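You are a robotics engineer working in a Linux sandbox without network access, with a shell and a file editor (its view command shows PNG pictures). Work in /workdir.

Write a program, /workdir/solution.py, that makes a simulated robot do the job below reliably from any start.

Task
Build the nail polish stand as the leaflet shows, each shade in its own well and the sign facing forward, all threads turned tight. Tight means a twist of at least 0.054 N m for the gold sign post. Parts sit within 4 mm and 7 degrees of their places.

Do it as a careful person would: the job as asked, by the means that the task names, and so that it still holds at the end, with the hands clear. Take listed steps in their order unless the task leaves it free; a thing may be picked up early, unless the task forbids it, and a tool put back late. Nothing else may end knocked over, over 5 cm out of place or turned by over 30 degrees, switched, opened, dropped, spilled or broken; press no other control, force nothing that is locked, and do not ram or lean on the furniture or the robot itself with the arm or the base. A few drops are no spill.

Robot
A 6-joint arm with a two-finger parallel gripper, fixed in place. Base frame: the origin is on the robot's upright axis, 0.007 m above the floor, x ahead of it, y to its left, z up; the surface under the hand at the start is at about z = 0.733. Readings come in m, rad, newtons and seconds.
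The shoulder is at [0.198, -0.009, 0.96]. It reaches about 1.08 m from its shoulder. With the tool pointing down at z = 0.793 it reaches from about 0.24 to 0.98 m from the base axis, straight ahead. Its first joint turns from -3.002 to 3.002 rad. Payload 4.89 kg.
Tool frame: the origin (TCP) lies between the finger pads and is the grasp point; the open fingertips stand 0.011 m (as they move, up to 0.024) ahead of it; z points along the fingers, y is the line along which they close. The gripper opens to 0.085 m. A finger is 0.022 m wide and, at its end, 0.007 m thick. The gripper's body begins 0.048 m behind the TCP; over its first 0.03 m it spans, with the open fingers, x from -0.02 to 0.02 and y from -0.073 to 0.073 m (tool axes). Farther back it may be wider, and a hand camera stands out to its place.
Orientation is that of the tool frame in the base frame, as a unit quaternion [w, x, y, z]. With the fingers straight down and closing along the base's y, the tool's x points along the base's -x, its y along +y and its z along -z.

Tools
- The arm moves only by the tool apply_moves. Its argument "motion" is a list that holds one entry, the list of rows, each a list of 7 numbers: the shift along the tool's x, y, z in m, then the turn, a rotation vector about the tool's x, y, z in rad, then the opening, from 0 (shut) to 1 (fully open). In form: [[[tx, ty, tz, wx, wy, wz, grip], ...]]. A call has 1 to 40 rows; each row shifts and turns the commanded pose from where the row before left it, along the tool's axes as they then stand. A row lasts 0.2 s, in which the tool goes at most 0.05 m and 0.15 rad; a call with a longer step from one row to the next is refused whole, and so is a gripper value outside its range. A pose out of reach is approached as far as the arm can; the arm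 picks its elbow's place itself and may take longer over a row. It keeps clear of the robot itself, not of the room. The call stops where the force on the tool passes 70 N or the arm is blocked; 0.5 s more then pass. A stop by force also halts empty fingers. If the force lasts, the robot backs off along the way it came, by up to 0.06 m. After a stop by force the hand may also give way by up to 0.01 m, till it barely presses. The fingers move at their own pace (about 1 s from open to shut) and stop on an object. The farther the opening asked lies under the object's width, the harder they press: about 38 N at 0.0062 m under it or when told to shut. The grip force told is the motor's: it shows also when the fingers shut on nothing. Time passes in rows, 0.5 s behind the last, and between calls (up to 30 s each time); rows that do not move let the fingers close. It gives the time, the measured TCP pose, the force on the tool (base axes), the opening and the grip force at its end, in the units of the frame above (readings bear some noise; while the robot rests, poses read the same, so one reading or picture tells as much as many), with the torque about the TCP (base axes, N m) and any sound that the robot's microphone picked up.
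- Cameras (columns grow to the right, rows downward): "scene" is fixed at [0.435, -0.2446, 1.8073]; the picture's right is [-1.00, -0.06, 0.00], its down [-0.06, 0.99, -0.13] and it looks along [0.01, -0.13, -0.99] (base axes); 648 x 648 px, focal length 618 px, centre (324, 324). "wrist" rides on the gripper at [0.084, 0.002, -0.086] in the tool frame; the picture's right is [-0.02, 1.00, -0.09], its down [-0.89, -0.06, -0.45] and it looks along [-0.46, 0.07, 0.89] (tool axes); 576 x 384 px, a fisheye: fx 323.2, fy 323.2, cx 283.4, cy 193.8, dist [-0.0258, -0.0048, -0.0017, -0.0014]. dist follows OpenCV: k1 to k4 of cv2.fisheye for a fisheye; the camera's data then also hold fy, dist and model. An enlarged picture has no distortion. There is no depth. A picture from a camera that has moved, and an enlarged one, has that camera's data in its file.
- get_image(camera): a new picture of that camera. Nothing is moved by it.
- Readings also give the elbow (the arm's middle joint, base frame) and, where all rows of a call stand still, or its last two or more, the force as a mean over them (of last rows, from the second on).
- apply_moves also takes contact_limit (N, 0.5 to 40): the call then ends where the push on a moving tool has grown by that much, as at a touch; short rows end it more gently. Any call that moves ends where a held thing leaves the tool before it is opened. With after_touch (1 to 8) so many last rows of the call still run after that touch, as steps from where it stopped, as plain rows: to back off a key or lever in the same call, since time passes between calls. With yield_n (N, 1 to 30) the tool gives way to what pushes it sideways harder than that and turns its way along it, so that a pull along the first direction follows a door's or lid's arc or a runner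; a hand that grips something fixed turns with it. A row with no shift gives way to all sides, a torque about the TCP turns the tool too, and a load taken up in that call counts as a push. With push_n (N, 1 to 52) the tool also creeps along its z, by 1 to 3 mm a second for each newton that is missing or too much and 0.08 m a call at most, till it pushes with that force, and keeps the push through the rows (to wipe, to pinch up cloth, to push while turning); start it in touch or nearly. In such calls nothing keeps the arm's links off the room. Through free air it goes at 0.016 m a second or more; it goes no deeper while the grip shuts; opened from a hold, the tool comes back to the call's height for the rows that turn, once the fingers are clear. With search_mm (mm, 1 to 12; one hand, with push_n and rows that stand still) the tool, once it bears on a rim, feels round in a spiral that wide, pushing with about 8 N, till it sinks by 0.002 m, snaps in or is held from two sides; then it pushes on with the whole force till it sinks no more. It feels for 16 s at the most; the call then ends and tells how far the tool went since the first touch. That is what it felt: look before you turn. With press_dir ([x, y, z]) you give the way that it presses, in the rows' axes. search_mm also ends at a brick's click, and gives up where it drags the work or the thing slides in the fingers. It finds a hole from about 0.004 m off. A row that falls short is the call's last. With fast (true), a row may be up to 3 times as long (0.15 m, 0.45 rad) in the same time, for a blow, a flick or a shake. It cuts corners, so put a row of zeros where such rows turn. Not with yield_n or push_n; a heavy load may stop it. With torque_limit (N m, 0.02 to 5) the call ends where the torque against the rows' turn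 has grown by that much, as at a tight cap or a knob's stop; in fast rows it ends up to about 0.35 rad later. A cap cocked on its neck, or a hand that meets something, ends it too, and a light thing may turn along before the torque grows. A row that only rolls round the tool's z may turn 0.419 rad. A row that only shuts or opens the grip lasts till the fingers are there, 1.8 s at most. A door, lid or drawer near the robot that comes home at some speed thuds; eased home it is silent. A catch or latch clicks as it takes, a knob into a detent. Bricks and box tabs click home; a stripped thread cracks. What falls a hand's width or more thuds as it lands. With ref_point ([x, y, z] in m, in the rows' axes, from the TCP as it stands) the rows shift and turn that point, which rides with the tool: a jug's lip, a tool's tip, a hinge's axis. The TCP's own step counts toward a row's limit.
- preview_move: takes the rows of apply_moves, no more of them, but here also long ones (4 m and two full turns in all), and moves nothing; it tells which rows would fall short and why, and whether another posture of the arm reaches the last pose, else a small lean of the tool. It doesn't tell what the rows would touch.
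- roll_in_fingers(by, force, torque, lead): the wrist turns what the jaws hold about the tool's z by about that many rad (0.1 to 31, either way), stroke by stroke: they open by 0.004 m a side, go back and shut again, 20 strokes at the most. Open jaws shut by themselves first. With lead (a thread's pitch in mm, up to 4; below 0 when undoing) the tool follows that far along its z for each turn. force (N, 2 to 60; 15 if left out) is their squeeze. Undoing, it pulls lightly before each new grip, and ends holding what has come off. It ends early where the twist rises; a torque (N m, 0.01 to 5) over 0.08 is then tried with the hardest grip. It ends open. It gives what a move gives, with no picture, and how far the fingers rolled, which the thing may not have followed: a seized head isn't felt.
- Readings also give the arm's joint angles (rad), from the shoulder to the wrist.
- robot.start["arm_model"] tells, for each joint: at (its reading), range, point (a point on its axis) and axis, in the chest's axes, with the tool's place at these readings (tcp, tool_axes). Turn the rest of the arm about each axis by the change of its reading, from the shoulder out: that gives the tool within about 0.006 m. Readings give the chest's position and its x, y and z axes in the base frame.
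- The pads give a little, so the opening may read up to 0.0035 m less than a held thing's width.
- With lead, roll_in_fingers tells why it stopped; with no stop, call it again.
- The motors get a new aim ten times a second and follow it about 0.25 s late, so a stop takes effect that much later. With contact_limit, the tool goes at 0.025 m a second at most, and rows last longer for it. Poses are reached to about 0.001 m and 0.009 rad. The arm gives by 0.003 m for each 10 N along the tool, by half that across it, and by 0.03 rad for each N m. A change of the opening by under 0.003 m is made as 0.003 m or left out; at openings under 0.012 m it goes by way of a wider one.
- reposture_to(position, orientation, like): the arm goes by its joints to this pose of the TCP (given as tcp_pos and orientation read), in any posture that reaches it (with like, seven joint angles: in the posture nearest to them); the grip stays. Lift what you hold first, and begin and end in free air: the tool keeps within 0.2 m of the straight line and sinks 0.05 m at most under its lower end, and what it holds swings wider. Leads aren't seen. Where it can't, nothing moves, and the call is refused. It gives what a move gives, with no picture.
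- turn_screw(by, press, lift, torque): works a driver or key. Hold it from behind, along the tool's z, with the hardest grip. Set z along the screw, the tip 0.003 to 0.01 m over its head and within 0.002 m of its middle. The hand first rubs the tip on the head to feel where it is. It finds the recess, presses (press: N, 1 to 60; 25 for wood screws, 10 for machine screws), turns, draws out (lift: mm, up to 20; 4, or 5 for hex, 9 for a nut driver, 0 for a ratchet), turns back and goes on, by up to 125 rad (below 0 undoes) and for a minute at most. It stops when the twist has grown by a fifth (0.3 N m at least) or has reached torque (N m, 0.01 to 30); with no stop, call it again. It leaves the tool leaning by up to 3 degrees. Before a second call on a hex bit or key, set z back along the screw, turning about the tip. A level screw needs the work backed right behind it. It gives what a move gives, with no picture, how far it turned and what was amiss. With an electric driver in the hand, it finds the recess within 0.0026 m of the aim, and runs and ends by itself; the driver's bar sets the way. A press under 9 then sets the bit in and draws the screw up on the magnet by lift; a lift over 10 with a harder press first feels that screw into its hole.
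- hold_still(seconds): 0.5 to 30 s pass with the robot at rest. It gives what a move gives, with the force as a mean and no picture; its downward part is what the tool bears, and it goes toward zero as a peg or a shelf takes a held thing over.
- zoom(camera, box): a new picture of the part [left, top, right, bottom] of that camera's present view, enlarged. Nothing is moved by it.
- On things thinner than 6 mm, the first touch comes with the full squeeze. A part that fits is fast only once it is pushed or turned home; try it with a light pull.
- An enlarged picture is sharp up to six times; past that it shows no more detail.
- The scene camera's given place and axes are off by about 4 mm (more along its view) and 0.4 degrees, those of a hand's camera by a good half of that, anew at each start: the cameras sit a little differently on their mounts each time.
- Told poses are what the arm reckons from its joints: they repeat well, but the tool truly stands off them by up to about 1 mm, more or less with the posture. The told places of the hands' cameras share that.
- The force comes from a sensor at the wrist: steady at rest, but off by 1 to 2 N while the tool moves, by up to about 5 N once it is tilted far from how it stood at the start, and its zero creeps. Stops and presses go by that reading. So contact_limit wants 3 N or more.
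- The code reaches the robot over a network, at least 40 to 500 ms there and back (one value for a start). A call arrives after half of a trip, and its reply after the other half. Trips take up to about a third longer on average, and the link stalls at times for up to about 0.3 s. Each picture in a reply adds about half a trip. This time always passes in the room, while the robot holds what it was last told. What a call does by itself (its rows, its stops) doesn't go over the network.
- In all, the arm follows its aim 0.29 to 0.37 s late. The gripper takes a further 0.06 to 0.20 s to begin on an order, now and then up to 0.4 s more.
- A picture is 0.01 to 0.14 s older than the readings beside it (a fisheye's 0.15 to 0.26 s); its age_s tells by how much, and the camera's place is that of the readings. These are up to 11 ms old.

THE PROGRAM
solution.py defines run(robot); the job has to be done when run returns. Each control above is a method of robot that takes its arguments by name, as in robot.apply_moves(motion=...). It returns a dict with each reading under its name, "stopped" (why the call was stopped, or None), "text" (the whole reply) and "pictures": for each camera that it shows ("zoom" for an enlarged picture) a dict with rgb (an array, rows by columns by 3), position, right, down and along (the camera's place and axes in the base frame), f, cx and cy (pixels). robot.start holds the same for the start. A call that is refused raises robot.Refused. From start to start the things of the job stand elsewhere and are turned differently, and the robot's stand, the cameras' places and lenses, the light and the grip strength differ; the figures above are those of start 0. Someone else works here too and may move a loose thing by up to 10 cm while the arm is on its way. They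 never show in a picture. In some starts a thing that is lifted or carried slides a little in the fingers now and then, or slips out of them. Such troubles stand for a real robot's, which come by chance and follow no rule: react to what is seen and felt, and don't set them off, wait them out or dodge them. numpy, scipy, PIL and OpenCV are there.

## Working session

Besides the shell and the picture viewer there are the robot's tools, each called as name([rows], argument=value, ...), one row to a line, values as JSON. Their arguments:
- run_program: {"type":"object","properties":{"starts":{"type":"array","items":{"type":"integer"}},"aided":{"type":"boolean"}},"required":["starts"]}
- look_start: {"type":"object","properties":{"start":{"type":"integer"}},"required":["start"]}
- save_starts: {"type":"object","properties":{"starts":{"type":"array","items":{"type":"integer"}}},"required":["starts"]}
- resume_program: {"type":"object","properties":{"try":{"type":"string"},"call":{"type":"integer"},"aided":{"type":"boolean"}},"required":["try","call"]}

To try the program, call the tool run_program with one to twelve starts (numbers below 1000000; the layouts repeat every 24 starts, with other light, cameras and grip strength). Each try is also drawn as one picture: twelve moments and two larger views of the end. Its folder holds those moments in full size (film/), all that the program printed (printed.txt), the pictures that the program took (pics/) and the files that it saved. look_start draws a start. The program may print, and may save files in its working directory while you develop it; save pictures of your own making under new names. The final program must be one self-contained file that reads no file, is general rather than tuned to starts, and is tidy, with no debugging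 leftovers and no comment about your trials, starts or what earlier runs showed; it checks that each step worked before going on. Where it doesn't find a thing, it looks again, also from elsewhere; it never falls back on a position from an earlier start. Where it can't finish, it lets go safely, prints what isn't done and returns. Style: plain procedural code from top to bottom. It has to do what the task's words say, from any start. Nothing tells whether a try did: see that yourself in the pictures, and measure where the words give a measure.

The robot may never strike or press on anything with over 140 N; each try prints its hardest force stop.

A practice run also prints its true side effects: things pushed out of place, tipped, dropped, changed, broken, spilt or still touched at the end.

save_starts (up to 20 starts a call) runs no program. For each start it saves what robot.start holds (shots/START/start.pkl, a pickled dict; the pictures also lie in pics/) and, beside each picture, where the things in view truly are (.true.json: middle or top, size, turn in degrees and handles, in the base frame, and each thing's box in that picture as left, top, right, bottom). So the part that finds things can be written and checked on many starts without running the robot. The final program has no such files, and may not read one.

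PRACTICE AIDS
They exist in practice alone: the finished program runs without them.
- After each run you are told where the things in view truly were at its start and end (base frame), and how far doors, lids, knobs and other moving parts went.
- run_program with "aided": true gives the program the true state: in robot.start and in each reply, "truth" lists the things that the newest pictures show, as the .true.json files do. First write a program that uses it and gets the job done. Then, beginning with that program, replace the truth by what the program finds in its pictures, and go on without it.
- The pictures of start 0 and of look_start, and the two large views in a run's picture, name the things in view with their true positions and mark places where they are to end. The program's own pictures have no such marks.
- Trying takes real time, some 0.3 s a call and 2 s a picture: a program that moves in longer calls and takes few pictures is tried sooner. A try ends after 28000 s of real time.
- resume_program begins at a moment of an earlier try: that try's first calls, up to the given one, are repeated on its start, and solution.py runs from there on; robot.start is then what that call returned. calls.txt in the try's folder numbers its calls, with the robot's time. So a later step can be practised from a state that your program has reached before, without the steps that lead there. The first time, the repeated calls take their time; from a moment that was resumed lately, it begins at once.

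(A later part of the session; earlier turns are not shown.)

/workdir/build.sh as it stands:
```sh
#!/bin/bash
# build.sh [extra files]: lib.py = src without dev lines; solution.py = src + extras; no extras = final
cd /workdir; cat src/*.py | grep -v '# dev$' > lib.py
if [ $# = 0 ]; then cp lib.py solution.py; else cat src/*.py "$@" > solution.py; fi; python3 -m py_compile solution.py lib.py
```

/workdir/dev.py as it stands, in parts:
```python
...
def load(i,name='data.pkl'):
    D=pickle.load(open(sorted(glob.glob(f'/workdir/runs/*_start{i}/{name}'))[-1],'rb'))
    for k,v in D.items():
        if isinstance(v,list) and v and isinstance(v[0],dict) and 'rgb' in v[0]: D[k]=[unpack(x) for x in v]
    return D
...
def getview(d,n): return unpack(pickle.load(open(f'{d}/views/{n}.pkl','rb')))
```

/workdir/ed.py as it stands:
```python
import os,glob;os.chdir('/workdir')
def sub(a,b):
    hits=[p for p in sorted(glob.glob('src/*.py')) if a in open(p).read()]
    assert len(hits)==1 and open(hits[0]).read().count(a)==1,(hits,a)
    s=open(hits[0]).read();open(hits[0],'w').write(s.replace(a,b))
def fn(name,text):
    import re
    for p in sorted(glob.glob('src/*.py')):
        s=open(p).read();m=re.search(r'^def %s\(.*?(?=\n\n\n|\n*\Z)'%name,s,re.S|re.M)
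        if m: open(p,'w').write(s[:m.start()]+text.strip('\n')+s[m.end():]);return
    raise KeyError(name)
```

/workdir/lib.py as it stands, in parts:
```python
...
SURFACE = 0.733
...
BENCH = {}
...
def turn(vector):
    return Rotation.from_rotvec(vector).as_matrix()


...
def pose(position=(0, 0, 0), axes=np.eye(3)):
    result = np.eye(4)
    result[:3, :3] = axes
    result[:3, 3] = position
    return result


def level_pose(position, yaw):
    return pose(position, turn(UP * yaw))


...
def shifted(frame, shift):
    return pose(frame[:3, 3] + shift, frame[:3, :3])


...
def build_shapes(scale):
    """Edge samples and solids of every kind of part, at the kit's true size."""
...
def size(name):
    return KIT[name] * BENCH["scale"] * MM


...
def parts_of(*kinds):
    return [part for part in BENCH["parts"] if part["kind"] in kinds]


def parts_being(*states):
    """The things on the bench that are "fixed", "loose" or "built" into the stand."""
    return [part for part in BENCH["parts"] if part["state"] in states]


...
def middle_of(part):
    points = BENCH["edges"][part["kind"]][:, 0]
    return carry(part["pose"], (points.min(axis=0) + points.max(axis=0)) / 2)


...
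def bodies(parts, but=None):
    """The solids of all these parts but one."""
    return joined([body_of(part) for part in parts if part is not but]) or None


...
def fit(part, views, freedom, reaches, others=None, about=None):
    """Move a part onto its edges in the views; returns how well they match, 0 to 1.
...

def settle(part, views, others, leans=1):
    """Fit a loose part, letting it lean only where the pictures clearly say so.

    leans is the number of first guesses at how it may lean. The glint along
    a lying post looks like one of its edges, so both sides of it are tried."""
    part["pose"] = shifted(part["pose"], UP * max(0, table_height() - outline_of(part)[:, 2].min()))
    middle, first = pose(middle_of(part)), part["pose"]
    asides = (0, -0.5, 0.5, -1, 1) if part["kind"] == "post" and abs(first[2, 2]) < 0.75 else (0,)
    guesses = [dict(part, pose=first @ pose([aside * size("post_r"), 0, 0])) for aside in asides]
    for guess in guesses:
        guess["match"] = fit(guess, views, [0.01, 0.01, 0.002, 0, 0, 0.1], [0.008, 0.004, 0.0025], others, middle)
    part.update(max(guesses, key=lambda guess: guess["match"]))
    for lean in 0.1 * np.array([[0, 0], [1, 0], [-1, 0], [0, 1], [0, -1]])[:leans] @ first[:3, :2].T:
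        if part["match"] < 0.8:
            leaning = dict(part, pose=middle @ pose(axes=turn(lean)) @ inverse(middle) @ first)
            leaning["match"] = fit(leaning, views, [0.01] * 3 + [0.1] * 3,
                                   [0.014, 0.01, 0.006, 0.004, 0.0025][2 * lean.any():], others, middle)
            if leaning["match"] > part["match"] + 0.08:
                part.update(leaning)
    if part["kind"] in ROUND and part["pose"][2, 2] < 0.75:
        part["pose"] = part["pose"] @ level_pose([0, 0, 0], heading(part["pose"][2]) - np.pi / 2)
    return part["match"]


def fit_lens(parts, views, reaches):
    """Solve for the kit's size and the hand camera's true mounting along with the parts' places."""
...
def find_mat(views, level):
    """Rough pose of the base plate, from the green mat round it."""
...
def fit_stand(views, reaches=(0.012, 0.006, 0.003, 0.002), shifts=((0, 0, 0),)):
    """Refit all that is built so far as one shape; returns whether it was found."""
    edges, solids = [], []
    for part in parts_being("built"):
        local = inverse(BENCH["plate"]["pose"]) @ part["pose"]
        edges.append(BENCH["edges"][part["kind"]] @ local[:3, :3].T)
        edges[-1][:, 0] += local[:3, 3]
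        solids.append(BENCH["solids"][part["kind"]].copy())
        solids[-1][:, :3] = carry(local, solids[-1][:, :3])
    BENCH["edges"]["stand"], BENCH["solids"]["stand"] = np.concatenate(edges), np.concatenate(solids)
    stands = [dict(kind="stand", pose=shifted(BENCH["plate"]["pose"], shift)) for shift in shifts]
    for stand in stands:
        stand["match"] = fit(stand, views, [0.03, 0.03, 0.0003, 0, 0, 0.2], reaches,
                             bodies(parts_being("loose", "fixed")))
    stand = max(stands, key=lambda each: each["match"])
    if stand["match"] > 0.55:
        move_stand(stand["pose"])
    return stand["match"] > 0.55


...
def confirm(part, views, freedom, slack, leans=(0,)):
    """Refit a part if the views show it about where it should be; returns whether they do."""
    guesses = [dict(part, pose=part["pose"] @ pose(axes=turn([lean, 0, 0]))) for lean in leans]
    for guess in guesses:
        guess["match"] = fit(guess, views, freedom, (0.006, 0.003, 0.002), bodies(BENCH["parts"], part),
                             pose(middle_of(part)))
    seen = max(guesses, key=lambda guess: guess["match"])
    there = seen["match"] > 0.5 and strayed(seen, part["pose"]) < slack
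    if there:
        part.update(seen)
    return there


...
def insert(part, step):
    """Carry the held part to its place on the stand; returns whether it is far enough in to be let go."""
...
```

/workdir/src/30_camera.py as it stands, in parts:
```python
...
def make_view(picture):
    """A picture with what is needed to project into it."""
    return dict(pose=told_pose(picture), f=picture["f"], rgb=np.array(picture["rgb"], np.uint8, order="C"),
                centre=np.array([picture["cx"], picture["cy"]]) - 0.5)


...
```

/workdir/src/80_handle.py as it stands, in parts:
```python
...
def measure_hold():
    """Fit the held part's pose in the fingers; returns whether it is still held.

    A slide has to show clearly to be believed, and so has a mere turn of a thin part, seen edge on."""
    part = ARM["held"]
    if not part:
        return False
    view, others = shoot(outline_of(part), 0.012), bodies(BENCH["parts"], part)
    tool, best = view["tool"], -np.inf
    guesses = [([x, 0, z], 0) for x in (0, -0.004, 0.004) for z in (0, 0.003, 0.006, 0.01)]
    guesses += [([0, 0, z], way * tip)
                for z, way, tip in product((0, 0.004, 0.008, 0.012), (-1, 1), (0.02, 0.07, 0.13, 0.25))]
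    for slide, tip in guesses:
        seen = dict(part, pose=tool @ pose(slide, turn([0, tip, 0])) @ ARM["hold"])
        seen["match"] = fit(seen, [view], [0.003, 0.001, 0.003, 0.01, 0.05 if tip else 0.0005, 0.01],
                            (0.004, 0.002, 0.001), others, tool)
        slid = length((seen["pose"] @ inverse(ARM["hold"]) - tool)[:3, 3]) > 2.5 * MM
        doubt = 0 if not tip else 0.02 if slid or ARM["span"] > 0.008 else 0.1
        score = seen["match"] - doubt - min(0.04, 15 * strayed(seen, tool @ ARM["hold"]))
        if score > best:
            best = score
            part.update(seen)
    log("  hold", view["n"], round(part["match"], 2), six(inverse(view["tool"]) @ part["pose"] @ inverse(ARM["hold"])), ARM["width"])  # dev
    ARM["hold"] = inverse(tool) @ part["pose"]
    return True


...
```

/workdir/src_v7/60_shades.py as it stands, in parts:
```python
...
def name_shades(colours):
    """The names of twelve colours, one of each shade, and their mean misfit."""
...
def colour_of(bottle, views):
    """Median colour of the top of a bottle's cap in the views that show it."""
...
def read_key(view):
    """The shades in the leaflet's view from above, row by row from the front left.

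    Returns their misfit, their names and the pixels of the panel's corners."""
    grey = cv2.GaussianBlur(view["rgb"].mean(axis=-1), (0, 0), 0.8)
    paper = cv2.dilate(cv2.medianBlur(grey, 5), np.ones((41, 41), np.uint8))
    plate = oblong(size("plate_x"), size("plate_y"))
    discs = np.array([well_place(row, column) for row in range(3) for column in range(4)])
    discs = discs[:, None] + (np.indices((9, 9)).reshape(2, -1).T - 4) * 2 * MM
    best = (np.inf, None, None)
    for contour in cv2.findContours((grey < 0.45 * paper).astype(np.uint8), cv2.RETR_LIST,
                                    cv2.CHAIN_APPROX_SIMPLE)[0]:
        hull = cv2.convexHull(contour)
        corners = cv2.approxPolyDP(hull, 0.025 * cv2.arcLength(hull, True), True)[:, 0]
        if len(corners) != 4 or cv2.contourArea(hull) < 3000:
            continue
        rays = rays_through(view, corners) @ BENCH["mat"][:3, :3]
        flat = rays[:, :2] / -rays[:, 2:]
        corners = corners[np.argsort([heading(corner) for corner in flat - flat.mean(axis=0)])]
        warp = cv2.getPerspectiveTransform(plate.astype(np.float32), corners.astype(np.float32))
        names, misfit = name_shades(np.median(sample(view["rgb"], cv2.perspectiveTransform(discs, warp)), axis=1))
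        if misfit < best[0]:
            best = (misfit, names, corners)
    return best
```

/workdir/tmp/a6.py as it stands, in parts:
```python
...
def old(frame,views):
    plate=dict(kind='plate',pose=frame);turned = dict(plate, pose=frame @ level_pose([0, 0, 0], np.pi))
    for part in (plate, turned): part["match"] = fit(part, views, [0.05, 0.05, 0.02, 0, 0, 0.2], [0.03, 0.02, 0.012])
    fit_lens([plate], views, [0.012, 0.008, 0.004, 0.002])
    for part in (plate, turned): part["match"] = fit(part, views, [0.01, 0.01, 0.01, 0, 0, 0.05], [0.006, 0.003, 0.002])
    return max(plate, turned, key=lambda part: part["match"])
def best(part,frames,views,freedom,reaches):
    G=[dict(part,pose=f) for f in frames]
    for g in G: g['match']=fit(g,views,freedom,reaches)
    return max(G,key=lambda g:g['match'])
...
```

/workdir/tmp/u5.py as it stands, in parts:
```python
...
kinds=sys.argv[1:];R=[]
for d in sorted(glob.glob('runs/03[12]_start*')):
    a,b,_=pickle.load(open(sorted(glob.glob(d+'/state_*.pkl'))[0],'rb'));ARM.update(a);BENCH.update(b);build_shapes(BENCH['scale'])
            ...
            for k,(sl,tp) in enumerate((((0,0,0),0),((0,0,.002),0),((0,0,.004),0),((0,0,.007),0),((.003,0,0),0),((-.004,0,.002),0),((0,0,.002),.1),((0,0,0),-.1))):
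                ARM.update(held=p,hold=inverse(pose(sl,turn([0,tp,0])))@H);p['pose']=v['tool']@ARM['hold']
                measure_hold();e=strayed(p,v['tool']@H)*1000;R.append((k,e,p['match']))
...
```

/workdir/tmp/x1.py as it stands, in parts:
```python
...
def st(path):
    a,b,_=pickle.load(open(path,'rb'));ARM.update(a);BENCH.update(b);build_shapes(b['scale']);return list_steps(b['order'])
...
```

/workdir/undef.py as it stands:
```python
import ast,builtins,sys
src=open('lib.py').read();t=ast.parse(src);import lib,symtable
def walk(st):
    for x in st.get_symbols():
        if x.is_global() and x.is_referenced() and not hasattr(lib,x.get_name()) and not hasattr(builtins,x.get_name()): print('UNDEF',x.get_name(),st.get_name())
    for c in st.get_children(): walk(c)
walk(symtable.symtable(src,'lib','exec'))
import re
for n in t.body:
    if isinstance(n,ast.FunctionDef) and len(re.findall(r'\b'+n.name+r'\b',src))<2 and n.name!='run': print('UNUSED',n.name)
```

```bash
cd /workdir; export OMP_NUM_THREADS=1 OPENBLAS_NUM_THREADS=1; cat > tmp/q104.py <<'E'
from ed import *
sub('''def settle(part, views, others, leans=1):''','''def best_fit(part, frames, *how):
    """A copy of the part, fitted from each of these first guesses, that matches best."""
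    guesses = [dict(part, pose=frame) for frame in frames]
    for guess in guesses:
        guess["match"] = fit(guess, *how)
    return max(guesses, key=lambda guess: guess["match"])


def settle(part, views, others, leans=1):''')
sub('''    guesses = [dict(part, pose=first @ pose([aside * size("post_r"), 0, 0])) for aside in asides]
    for guess in guesses:
        guess["match"] = fit(guess, views, [0.01, 0.01, 0.002, 0, 0, 0.1], [0.008, 0.004, 0.0025], others, middle)
    part.update(max(guesses, key=lambda guess: guess["match"]))
''','''    part.update(best_fit(part, [first @ pose([aside * size("post_r"), 0, 0]) for aside in asides], views,
                         [0.01, 0.01, 0.002, 0, 0, 0.1], [0.008, 0.004, 0.0025], others, middle))
''')
sub('''    guesses = [dict(part, pose=part["pose"] @ pose(axes=turn([lean, 0, 0]))) for lean in leans]
    for guess in guesses:
        guess["match"] = fit(guess, views, freedom, (0.006, 0.003, 0.002), bodies(BENCH["parts"], part),
                             pose(middle_of(part)))
    seen = max(guesses, key=lambda guess: guess["match"])
''','''    seen = best_fit(part, [part["pose"] @ pose(axes=turn([lean, 0, 0])) for lean in leans], views, freedom,
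                    (0.006, 0.003, 0.002), bodies(BENCH["parts"], part), pose(middle_of(part)))
''')
sub('''    stands = [dict(kind="stand", pose=shifted(BENCH["plate"]["pose"], shift)) for shift in shifts]
    for stand in stands:
        stand["match"] = fit(stand, views, [0.03, 0.03, 0.0003, 0, 0, 0.2], reaches,
                             bodies(parts_being("loose", "fixed")))
    stand = max(stands, key=lambda each: each["match"])
''','''    stand = best_fit(dict(kind="stand"), [shifted(BENCH["plate"]["pose"], shift) for shift in shifts], views,
                     [0.03, 0.03, 0.0003, 0, 0, 0.2], reaches, bodies(parts_being("loose", "fixed")))
''')
sub('''        turned = dict(plate, pose=frame @ level_pose([0, 0, 0], np.pi))
        for part in (plate, turned):
            part["match"] = fit(part, views, [0.05, 0.05, 0.02, 0, 0, 0.2], [0.03, 0.02, 0.012])
        fit_lens([plate], views, [0.012, 0.008, 0.004, 0.002])
        for part in (plate, turned):
            part["match"] = fit(part, views, [0.01, 0.01, 0.01, 0, 0, 0.05], [0.006, 0.003, 0.002])
        plate.update(max(plate, turned, key=lambda part: part["match"]))
''','''        plate.update(best_fit(plate, [frame @ pose([x, y, 0]) for x, y in product((0, -0.03, 0.03), repeat=2)],
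                              views, [0.05, 0.05, 0.02, 0, 0, 0.2], [0.03, 0.02, 0.012, 0.006]))
        fit_lens([plate], views, [0.012, 0.008, 0.004, 0.002])
        plate.update(best_fit(plate, [plate["pose"] @ level_pose([0, 0, 0], yaw) for yaw in (0, np.pi)],
                              views, [0.01, 0.01, 0.01, 0, 0, 0.05], [0.006, 0.003, 0.002]))
''')
E
PYTHONPATH=. python3 tmp/q104.py && ./build.sh exp/hook.py && python3 undef.py; sed -i 's/ARM.update(held=p,hold=/ARM.update(span=dict(side=.0057,sign=.0047).get(kind,.014),held=p,hold=/' tmp/u5.py; python3 tmp/u5.py side; for k in post bottle; do timeout 130 python3 <(sed 's#03\[12\]_start\*#032_start3*#' tmp/u5.py) $k; done; python3 tmp/u5.py sign; python3 mock.py 0 1 0 | tail -3
```

```text
031_start60 180 side 0 0.89 5.2 [-0.5 -0.3  2.5  2.  41.  -1. ]
['side'] 42 bad [1, 1, 1, 2, 1, 1, 3, 6] median [0.6, 0.6, 0.7, 0.7, 0.6, 0.6, 1.2, 1.3] match min 0.78 med 0.87 136s
['post'] 12 bad [0, 0, 0, 0, 0, 0, 0, 0] median [0.8, 1.0, 0.9, 0.9, 0.9, 1.0, 1.2, 0.9] match min 0.87 med 0.93 34s
['bottle'] 12 bad [0, 0, 0, 0, 0, 0, 0, 0] median [0.3, 0.7, 0.5, 0.6, 0.5, 0.5, 0.7, 0.7] match min 0.81 med 0.85 33s
['sign'] 18 bad [0, 0, 0, 0, 0, 0, 12, 2] median [0.8, 1.0, 0.9, 0.9, 0.8, 1.0, 11.1, 1.3] match min 0.86 med 0.90 64s
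0
The stand is built.
sim time 848.027150851433 calls 254
```

```bash
cd /workdir; export OMP_NUM_THREADS=1 OPENBLAS_NUM_THREADS=1; cp lib.py tmp/lib_keep.py; for dd in 0.05 0.02; do sed "s/ARM\[\"span\"\] > 0.008 else 0.1/ARM[\"span\"] > 0.008 else $dd/" tmp/lib_keep.py > lib.py; echo doubt $dd; python3 tmp/u5.py sign; python3 tmp/u5.py side; done; cp tmp/lib_keep.py lib.py
```

```text
doubt 0.05
['sign'] 18 bad [0, 0, 0, 0, 0, 0, 5, 1] median [0.8, 1.0, 0.9, 0.9, 0.8, 1.0, 1.4, 1.3] match min 0.86 med 0.90 68s
031_start60 180 side 0 0.89 5.2 [-0.5 -0.3  2.5  2.  41.  -1. ]
['side'] 42 bad [1, 1, 1, 2, 1, 1, 2, 1] median [0.6, 0.6, 0.7, 0.7, 0.6, 0.6, 1.1, 1.2] match min 0.78 med 0.87 144s
doubt 0.02
['sign'] 18 bad [0, 0, 0, 0, 0, 0, 4, 1] median [0.8, 1.0, 0.9, 0.9, 0.8, 1.0, 1.4, 1.3] match min 0.86 med 0.90 64s
031_start60 180 side 0 0.9 4.4 [-0.2 -0.3  2.4  2.  31.  -1. ]
['side'] 42 bad [1, 1, 1, 2, 1, 1, 2, 1] median [0.6, 0.6, 0.7, 0.7, 0.6, 0.6, 1.1, 1.2] match min 0.78 med 0.87 140s
```

```bash
cd /workdir; sed -i 's/ARM\["span"\] > 0.008 else 0.1$/ARM["span"] > 0.008 else 0.05/' src/80_handle.py; grep -n 'doubt = ' src/80_handle.py; ./build.sh exp/hook.py; python3 undef.py; rm -rf src_v8; cp -r src src_v8; rm -rf runs/036_start10[1-4] runs/036_start10[78] runs/036_start113 runs/036_start12[13]
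```

```text
43:        doubt = 0 if not tip else 0.02 if slid or ARM["span"] > 0.008 else 0.05
```

run_program(starts=[105,106,108,113,121,123])

```text
start 105: the program crashed; ended at 46 s after 15 calls; force stops 0; side effects: none; picture: runs/037_start105/film.png
truly, at the start (base frame, m): pink stepped side middle [0.489, -0.308, 0.797], turned -46.0 degrees; pink stepped side middle [0.529, -0.348, 0.797], turned -46.0 degrees; cream bottle rail middle [0.32, -0.186, 0.755], turned 45.0 degrees; cream bottle rail middle [0.356, -0.234, 0.755], turned 42.0 degrees; cream bottle rail middle [0.428, -0.469, 0.755], turned -42.0 degrees; red nail polish middle [0.508, -0.063, 0.782], turned 167.0 degrees; orange nail polish middle [0.681, 0.091, 0.782], turned 93.0 degrees; yellow nail polish middle [0.75, 0.242, 0.782], turned -171.0 degrees; pink nail polish middle [0.512, 0.03, 0.782], turned 7.0 degrees; green nail polish middle [0.779, 0.18, 0.782], turned 92.0 degrees; teal nail polish middle [0.617, 0.135, 0.782], turned -88.0 degrees; blue nail polish middle [0.73, 0.045, 0.782], turned 32.0 degrees; purple nail polish middle [0.872, 0.119, 0.782], turned -6.0 degrees; white nail polish middle [0.582, 0.006, 0.782], turned 21.0 degrees; grey nail polish middle [0.47, -0.038, 0.782], turned 114.0 degrees; brown nail polish middle [0.854, 0.069, 0.782], turned 156.0 degrees
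truly, at the end (base frame, m): pink stepped side middle [0.489, -0.308, 0.797], turned -46.0 degrees; pink stepped side middle [0.529, -0.348, 0.797], turned -46.0 degrees; cream bottle rail middle [0.32, -0.186, 0.755], turned 45.0 degrees; cream bottle rail middle [0.356, -0.234, 0.755], turned 42.0 degrees; cream bottle rail middle [0.428, -0.469, 0.755], turned -42.0 degrees; orange nail polish middle [0.681, 0.091, 0.782], turned 93.0 degrees; pink nail polish middle [0.512, 0.03, 0.782], turned 7.0 degrees; green nail polish middle [0.779, 0.18, 0.782], turned 92.0 degrees; teal nail polish middle [0.617, 0.135, 0.782], turned -88.0 degrees; blue nail polish middle [0.73, 0.045, 0.782], turned 32.0 degrees; purple nail polish middle [0.872, 0.119, 0.782], turned -6.0 degrees; white nail polish middle [0.582, 0.006, 0.782], turned 21.0 degrees; brown nail polish middle [0.854, 0.069, 0.782], turned 156.0 degrees; black nail polish middle [0.655, 0.176, 0.782], turned 111.0 degrees; pink header sign middle [0.823, -0.166, 0.761], turned -156.0 degrees; gold sign post middle [0.415, -0.385, 0.834], turned -19.0 degrees
Traceback (most recent call last):
  File "solution.py", line 2055, in run
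    order = read_leaflet()
  File "solution.py", line 1239, in read_leaflet
    misfit, _, corners = read_key(view)
                         ~~~~~~~~^^^^^^
  File "solution.py", line 1038, in read_key
    paper = cv2.dilate(cv2.medianBlur(grey, 5), np.ones((41, 41), np.uint8))
                       ~~~~~~~~~~~~~~^^^^^^^^^
cv2.error: OpenCV(4.12.0) /io/opencv/modules/imgproc/src/median_blur.simd.hpp:887: error: (-210:Unsupported format or combination of formats)  in function 'medianBlur'

start 106: the program crashed; ended at 45 s after 15 calls; force stops 0; side effects: none; picture: runs/037_start106/film.png
truly, at the start (base frame, m): pink stepped side middle [0.158, -0.676, 0.796], turned -88.0 degrees; pink stepped side middle [0.146, -0.713, 0.796], turned -83.0 degrees; cream bottle rail middle [0.096, -0.467, 0.754], turned 2.0 degrees; cream bottle rail middle [0.134, -0.543, 0.754], turned 179.0 degrees; cream bottle rail middle [0.119, -0.611, 0.754], turned 2.0 degrees; red nail polish middle [0.634, -0.435, 0.781], turned 34.0 degrees; orange nail polish middle [0.395, -0.434, 0.781], turned -169.0 degrees; yellow nail polish middle [0.544, -0.509, 0.781], turned 151.0 degrees; pink nail polish middle [0.353, -0.45, 0.781], turned -177.0 degrees; green nail polish middle [0.763, -0.539, 0.781], turned -45.0 degrees; teal nail polish middle [0.558, -0.598, 0.781], turned -127.0 degrees; blue nail polish middle [0.663, -0.612, 0.781], turned -143.0 degrees; purple nail polish middle [0.583, -0.43, 0.781], turned 12.0 degrees; white nail polish middle [0.711, -0.66, 0.781], turned -148.0 degrees; grey nail polish middle [0.419, -0.51, 0.781], turned -129.0 degrees; brown nail polish middle [0.721, -0.528, 0.781], turned 132.0 degrees
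truly, at the end (base frame, m): pink stepped side middle [0.158, -0.676, 0.796], turned -88.0 degrees; pink stepped side middle [0.146, -0.713, 0.796], turned -83.0 degrees; cream bottle rail middle [0.096, -0.467, 0.754], turned 2.0 degrees; cream bottle rail middle [0.134, -0.543, 0.754], turned 179.0 degrees; cream bottle rail middle [0.119, -0.611, 0.754], turned 2.0 degrees; red nail polish middle [0.634, -0.435, 0.781], turned 34.0 degrees; orange nail polish middle [0.395, -0.434, 0.781], turned -169.0 degrees; yellow nail polish middle [0.544, -0.509, 0.781], turned 151.0 degrees; pink nail polish middle [0.353, -0.45, 0.781], turned -177.0 degrees; green nail polish middle [0.763, -0.539, 0.781], turned -45.0 degrees; teal nail polish middle [0.558, -0.598, 0.781], turned -127.0 degrees; blue nail polish middle [0.663, -0.612, 0.781], turned -143.0 degrees; purple nail polish middle [0.583, -0.43, 0.781], turned 12.0 degrees; white nail polish middle [0.711, -0.66, 0.781], turned -148.0 degrees; grey nail polish middle [0.419, -0.51, 0.781], turned -129.0 degrees; brown nail polish middle [0.721, -0.528, 0.781], turned 132.0 degrees
Traceback (most recent call last):
  File "solution.py", line 2055, in run
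    order = read_leaflet()
  File "solution.py", line 1239, in read_leaflet
    misfit, _, corners = read_key(view)
                         ~~~~~~~~^^^^^^
  File "solution.py", line 1038, in read_key
    paper = cv2.dilate(cv2.medianBlur(grey, 5), np.ones((41, 41), np.uint8))
                       ~~~~~~~~~~~~~~^^^^^^^^^
cv2.error: OpenCV(4.12.0) /io/opencv/modules/imgproc/src/median_blur.simd.hpp:887: error: (-210:Unsupported format or combination of formats)  in function 'medianBlur'

start 108: the program crashed; ended at 44 s after 15 calls; force stops 0; side effects: none; picture: runs/037_start108/film.png
truly, at the start (base frame, m): pink stepped side middle [0.348, -0.58, 0.805], turned -85.0 degrees; pink stepped side middle [0.353, -0.636, 0.805], turned -85.0 degrees; cream bottle rail middle [0.307, -0.37, 0.763], turned 9.0 degrees; cream bottle rail middle [0.284, -0.443, 0.763], turned -163.0 degrees; cream bottle rail middle [0.295, -0.526, 0.763], turned 8.0 degrees; red nail polish middle [0.607, -0.361, 0.79], turned -52.0 degrees; orange nail polish middle [0.818, -0.537, 0.79], turned -142.0 degrees; yellow nail polish middle [0.941, -0.451, 0.79], turned 106.0 degrees; pink nail polish middle [0.661, -0.372, 0.79], turned 51.0 degrees; green nail polish middle [0.924, -0.54, 0.79], turned 83.0 degrees; teal nail polish middle [0.772, -0.308, 0.79], turned 164.0 degrees; blue nail polish middle [0.733, -0.437, 0.79], turned 36.0 degrees; purple nail polish middle [0.534, -0.336, 0.79], turned 142.0 degrees; white nail polish middle [0.915, -0.336, 0.79], turned 19.0 degrees; grey nail polish middle [0.454, -0.39, 0.79], turned -45.0 degrees; brown nail polish middle [0.867, -0.316, 0.79], turned 43.0 degrees
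truly, at the end (base frame, m): pink stepped side middle [0.348, -0.58, 0.805], turned -85.0 degrees; pink stepped side middle [0.353, -0.636, 0.805], turned -85.0 degrees; cream bottle rail middle [0.307, -0.37, 0.763], turned 9.0 degrees; cream bottle rail middle [0.284, -0.443, 0.763], turned -163.0 degrees; cream bottle rail middle [0.295, -0.526, 0.763], turned 8.0 degrees; red nail polish middle [0.607, -0.361, 0.79], turned -52.0 degrees; orange nail polish middle [0.818, -0.537, 0.79], turned -142.0 degrees; yellow nail polish middle [0.941, -0.451, 0.79], turned 106.0 degrees; pink nail polish middle [0.661, -0.372, 0.79], turned 51.0 degrees; green nail polish middle [0.924, -0.54, 0.79], turned 83.0 degrees; teal nail polish middle [0.772, -0.308, 0.79], turned 164.0 degrees; blue nail polish middle [0.733, -0.437, 0.79], turned 36.0 degrees; purple nail polish middle [0.534, -0.336, 0.79], turned 142.0 degrees; grey nail polish middle [0.454, -0.39, 0.79], turned -45.0 degrees; brown nail polish middle [0.867, -0.316, 0.79], turned 43.0 degrees; black nail polish middle [0.612, -0.329, 0.79], turned -7.0 degrees
Traceback (most recent call last):
  File "solution.py", line 2055, in run
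    order = read_leaflet()
  File "solution.py", line 1239, in read_leaflet
    misfit, _, corners = read_key(view)
                         ~~~~~~~~^^^^^^
  File "solution.py", line 1038, in read_key
    paper = cv2.dilate(cv2.medianBlur(grey, 5), np.ones((41, 41), np.uint8))
                       ~~~~~~~~~~~~~~^^^^^^^^^
cv2.error: OpenCV(4.12.0) /io/opencv/modules/imgproc/src/median_blur.simd.hpp:887: error: (-210:Unsupported format or combination of formats)  in function 'medianBlur'

start 113: the program crashed; ended at 42 s after 15 calls; force stops 0; side effects: none; picture: runs/037_start113/film.png
truly, at the start (base frame, m): pink stepped side middle [0.233, -0.691, 0.807], turned -85.0 degrees; pink stepped side middle [0.244, -0.732, 0.807], turned -85.0 degrees; cream bottle rail middle [0.195, -0.453, 0.765], turned -10.0 degrees; cream bottle rail middle [0.174, -0.536, 0.765], turned -172.0 degrees; cream bottle rail middle [0.208, -0.619, 0.765], turned -7.0 degrees; red nail polish middle [0.673, -0.514, 0.792], turned -99.0 degrees; orange nail polish middle [0.622, -0.565, 0.792], turned 22.0 degrees; yellow nail polish middle [0.744, -0.413, 0.792], turned 155.0 degrees; pink nail polish middle [0.69, -0.598, 0.792], turned 100.0 degrees; green nail polish middle [0.607, -0.529, 0.792], turned -92.0 degrees; teal nail polish middle [0.512, -0.491, 0.792], turned -77.0 degrees; blue nail polish middle [0.821, -0.594, 0.792], turned -84.0 degrees; purple nail polish middle [0.385, -0.504, 0.792], turned -76.0 degrees; white nail polish middle [0.595, -0.445, 0.792], turned -8.0 degrees; grey nail polish middle [0.407, -0.449, 0.792], turned 67.0 degrees; brown nail polish middle [0.754, -0.487, 0.792], turned 61.0 degrees
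truly, at the end (base frame, m): pink stepped side middle [0.233, -0.691, 0.807], turned -85.0 degrees; pink stepped side middle [0.244, -0.732, 0.807], turned -85.0 degrees; cream bottle rail middle [0.195, -0.453, 0.765], turned -10.0 degrees; cream bottle rail middle [0.174, -0.536, 0.765], turned -172.0 degrees; cream bottle rail middle [0.208, -0.619, 0.765], turned -7.0 degrees; red nail polish middle [0.673, -0.514, 0.792], turned -99.0 degrees; orange nail polish middle [0.622, -0.565, 0.792], turned 22.0 degrees; pink nail polish middle [0.69, -0.598, 0.792], turned 100.0 degrees; green nail polish middle [0.607, -0.529, 0.792], turned -92.0 degrees; teal nail polish middle [0.512, -0.491, 0.792], turned -77.0 degrees; blue nail polish middle [0.821, -0.594, 0.792], turned -84.0 degrees; purple nail polish middle [0.385, -0.504, 0.792], turned -76.0 degrees; white nail polish middle [0.595, -0.445, 0.792], turned -8.0 degrees; grey nail polish middle [0.407, -0.449, 0.792], turned 67.0 degrees; brown nail polish middle [0.754, -0.487, 0.792], turned 61.0 degrees; black nail polish middle [0.734, -0.57, 0.792], turned 97.0 degrees
Traceback (most recent call last):
  File "solution.py", line 2055, in run
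    order = read_leaflet()
  File "solution.py", line 1239, in read_leaflet
    misfit, _, corners = read_key(view)
                         ~~~~~~~~^^^^^^
  File "solution.py", line 1038, in read_key
    paper = cv2.dilate(cv2.medianBlur(grey, 5), np.ones((41, 41), np.uint8))
                       ~~~~~~~~~~~~~~^^^^^^^^^
cv2.error: OpenCV(4.12.0) /io/opencv/modules/imgproc/src/median_blur.simd.hpp:887: error: (-210:Unsupported format or combination of formats)  in function 'medianBlur'

start 121: the program crashed; ended at 43 s after 15 calls; force stops 0; side effects: none; picture: runs/037_start121/film.png
truly, at the start (base frame, m): pink stepped side middle [0.217, -0.574, 0.811], turned -97.0 degrees; pink stepped side middle [0.215, -0.607, 0.811], turned -106.0 degrees; cream bottle rail middle [0.212, -0.363, 0.771], turned 4.0 degrees; cream bottle rail middle [0.196, -0.44, 0.771], turned 177.0 degrees; cream bottle rail middle [0.167, -0.505, 0.771], turned -14.0 degrees; red nail polish middle [0.76, -0.525, 0.797], turned 54.0 degrees; orange nail polish middle [0.863, -0.621, 0.762], turned -96.0 degrees; yellow nail polish middle [0.488, -0.358, 0.784], turned -159.0 degrees; pink nail polish middle [0.711, -0.59, 0.797], turned 113.0 degrees; green nail polish middle [0.357, -0.395, 0.797], turned 10.0 degrees; teal nail polish middle [0.799, -0.469, 0.797], turned -169.0 degrees; blue nail polish middle [0.453, -0.45, 0.797], turned 5.0 degrees; purple nail polish middle [0.526, -0.407, 0.797], turned 80.0 degrees; white nail polish middle [0.374, -0.371, 0.797], turned -119.0 degrees; grey nail polish middle [0.576, -0.423, 0.797], turned 65.0 degrees; brown nail polish middle [0.671, -0.416, 0.797], turned -119.0 degrees
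truly, at the end (base frame, m): pink stepped side middle [0.217, -0.574, 0.811], turned -97.0 degrees; pink stepped side middle [0.215, -0.607, 0.811], turned -106.0 degrees; cream bottle rail middle [0.212, -0.363, 0.771], turned 4.0 degrees; cream bottle rail middle [0.196, -0.44, 0.771], turned 177.0 degrees; cream bottle rail middle [0.167, -0.505, 0.771], turned -14.0 degrees; red nail polish middle [0.76, -0.525, 0.797], turned 54.0 degrees; orange nail polish middle [0.863, -0.621, 0.762], turned -96.0 degrees; yellow nail polish middle [0.488, -0.358, 0.784], turned -159.0 degrees; pink nail polish middle [0.711, -0.59, 0.797], turned 113.0 degrees; green nail polish middle [0.357, -0.395, 0.797], turned 10.0 degrees; teal nail polish middle [0.799, -0.469, 0.797], turned -169.0 degrees; blue nail polish middle [0.453, -0.45, 0.797], turned 5.0 degrees; purple nail polish middle [0.526, -0.407, 0.797], turned 80.0 degrees; white nail polish middle [0.374, -0.371, 0.797], turned -119.0 degrees; grey nail polish middle [0.576, -0.423, 0.797], turned 65.0 degrees; brown nail polish middle [0.671, -0.416, 0.797], turned -119.0 degrees
Traceback (most recent call last):
  File "solution.py", line 2055, in run
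    order = read_leaflet()
  File "solution.py", line 1239, in read_leaflet
    misfit, _, corners = read_key(view)
                         ~~~~~~~~^^^^^^
  File "solution.py", line 1038, in read_key
    paper = cv2.dilate(cv2.medianBlur(grey, 5), np.ones((41, 41), np.uint8))
                       ~~~~~~~~~~~~~~^^^^^^^^^
cv2.error: OpenCV(4.12.0) /io/opencv/modules/imgproc/src/median_blur.simd.hpp:887: error: (-210:Unsupported format or combination of formats)  in function 'medianBlur'

start 123: the program crashed; ended at 42 s after 15 calls; force stops 0; side effects: none; picture: runs/037_start123/film.png
truly, at the start (base frame, m): pink stepped side middle [0.177, -0.513, 0.8], turned -92.0 degrees; pink stepped side middle [0.175, -0.569, 0.8], turned -92.0 degrees; cream bottle rail middle [0.139, -0.319, 0.757], turned -5.0 degrees; cream bottle rail middle [0.146, -0.376, 0.757], turned -4.0 degrees; cream bottle rail middle [0.136, -0.441, 0.757], turned -10.0 degrees; red nail polish middle [0.706, -0.509, 0.784], turned 74.0 degrees; orange nail polish middle [0.678, -0.37, 0.784], turned -57.0 degrees; yellow nail polish middle [0.366, -0.344, 0.784], turned -113.0 degrees; pink nail polish middle [0.44, -0.292, 0.784], turned -137.0 degrees; green nail polish middle [0.403, -0.313, 0.784], turned 137.0 degrees; teal nail polish middle [0.65, -0.302, 0.784], turned -129.0 degrees; blue nail polish middle [0.763, -0.405, 0.784], turned -111.0 degrees; purple nail polish middle [0.599, -0.435, 0.784], turned 64.0 degrees; white nail polish middle [0.769, -0.525, 0.784], turned -34.0 degrees; grey nail polish middle [0.465, -0.341, 0.784], turned -174.0 degrees; brown nail polish middle [0.737, -0.347, 0.784], turned 12.0 degrees
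truly, at the end (base frame, m): pink stepped side middle [0.177, -0.513, 0.8], turned -92.0 degrees; pink stepped side middle [0.175, -0.569, 0.8], turned -92.0 degrees; cream bottle rail middle [0.139, -0.319, 0.757], turned -5.0 degrees; cream bottle rail middle [0.146, -0.376, 0.757], turned -4.0 degrees; cream bottle rail middle [0.136, -0.441, 0.757], turned -10.0 degrees; red nail polish middle [0.706, -0.509, 0.784], turned 74.0 degrees; orange nail polish middle [0.678, -0.37, 0.784], turned -57.0 degrees; yellow nail polish middle [0.366, -0.344, 0.784], turned -113.0 degrees; pink nail polish middle [0.44, -0.292, 0.784], turned -137.0 degrees; green nail polish middle [0.403, -0.313, 0.784], turned 137.0 degrees; teal nail polish middle [0.65, -0.302, 0.784], turned -129.0 degrees; blue nail polish middle [0.763, -0.405, 0.784], turned -111.0 degrees; purple nail polish middle [0.599, -0.435, 0.784], turned 64.0 degrees; white nail polish middle [0.769, -0.525, 0.784], turned -34.0 degrees; grey nail polish middle [0.465, -0.341, 0.784], turned -174.0 degrees; black nail polish middle [0.66, -0.485, 0.784], turned -172.0 degrees
Traceback (most recent call last):
  File "solution.py", line 2055, in run
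    order = read_leaflet()
  File "solution.py", line 1239, in read_leaflet
    misfit, _, corners = read_key(view)
                         ~~~~~~~~^^^^^^
  File "solution.py", line 1038, in read_key
    paper = cv2.dilate(cv2.medianBlur(grey, 5), np.ones((41, 41), np.uint8))
                       ~~~~~~~~~~~~~~^^^^^^^^^
cv2.error: OpenCV(4.12.0) /io/opencv/modules/imgproc/src/median_blur.simd.hpp:887: error: (-210:Unsupported format or combination of formats)  in function 'medianBlur'
```

```bash
cd /workdir; export OMP_NUM_THREADS=1 OPENBLAS_NUM_THREADS=1; sed -i 's/grey = cv2.GaussianBlur(view\["rgb"\].mean(axis=-1), (0, 0), 0.8)/grey = cv2.GaussianBlur(view["rgb"].mean(axis=-1, dtype=np.float32), (0, 0), 0.8)/' src/60_shades.py; ./build.sh exp/hook.py; cp src/*.py src_v8/; cat > tmp/a7.py <<'E'
import sys;sys.path.insert(0,'/workdir/tmp')
from x1 import *
for d in sorted(glob.glob('runs/03[1256]_start*')):
    fs=sorted(glob.glob(d+'/state_*.pkl'),key=lambda f:int(f.split('_')[-1][:-4]))
    if not fs: continue
    st(fs[0]);n0=int(fs[0].split('_')[-1][:-4]);ns=sorted(int(os.path.basename(f)[:-4]) for f in glob.glob(d+'/views/*.pkl'));V=[getview(d,n) for n in ns if n<=n0]
    assert V[0]['rgb'].dtype==np.uint8
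    k=[read_key(v) for v in V[-32:-30]];B=parts_of('bottle');names,mis=name_shades([colour_of(b,V) for b in B])
    s=pickle.load(open('shots/%d/start.pkl'%(int(d.split('start')[1])%24),'rb'));true=BENCH['plate']['pose'];build_shapes(.965)
    F=find_mat([make_view(s['pictures']['scene'])],SURFACE+.0275)
    print(d[5:],[round(x[0],2) for x in k],k[1][1]==BENCH['order'],[n+' bottle' for n in names]==[b['name'] for b in B],round(mis,2),((F-true)[:3,3]*1000).round())
E
python3 tmp/a7.py | sed 's/np.float64//g'
```

```text
031_start26 [(0.4), (0.27)] True True 0.25 [1. 5. 1.]
031_start34 [(0.41), (0.28)] True True 0.31 [-1.  4.  0.]
031_start53 [(0.37), (0.21)] True True 0.19 [-17.  23.  -1.]
031_start60 [(0.28), (0.17)] True True 0.21 [-10.   1. -11.]
032_start35 [(0.29), (0.2)] True True 0.13 [  4.  -1. -15.]
032_start37 [(0.34), (0.23)] True True 0.27 [ -6. -10. -11.]
032_start38 [(0.41), (0.25)] True True 0.2 [ -6.  11. -14.]
032_start42 [(0.42), (0.25)] True True 0.21 [ -9.   0. -14.]
032_start43 [(0.33), (0.19)] True True 0.16 [ 8. 22.  0.]
032_start44 [(0.4), (0.26)] True True 0.24 [ 0. -4. -4.]
032_start45 [(0.35), (0.22)] True True 0.19 [ -3.  -1. -11.]
035_start61 [(0.41), (0.26)] True True 0.3 [ -7.  -9. -10.]
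035_start85 [(0.39), (0.19)] True True 0.21 [ -7.  -9. -11.]
036_start100 [(0.36), (0.27)] True True 0.2 [ -1.  -6. -15.]
036_start105 [(0.41), (0.31)] True True 0.13 [-21.  -3.  -1.]
```

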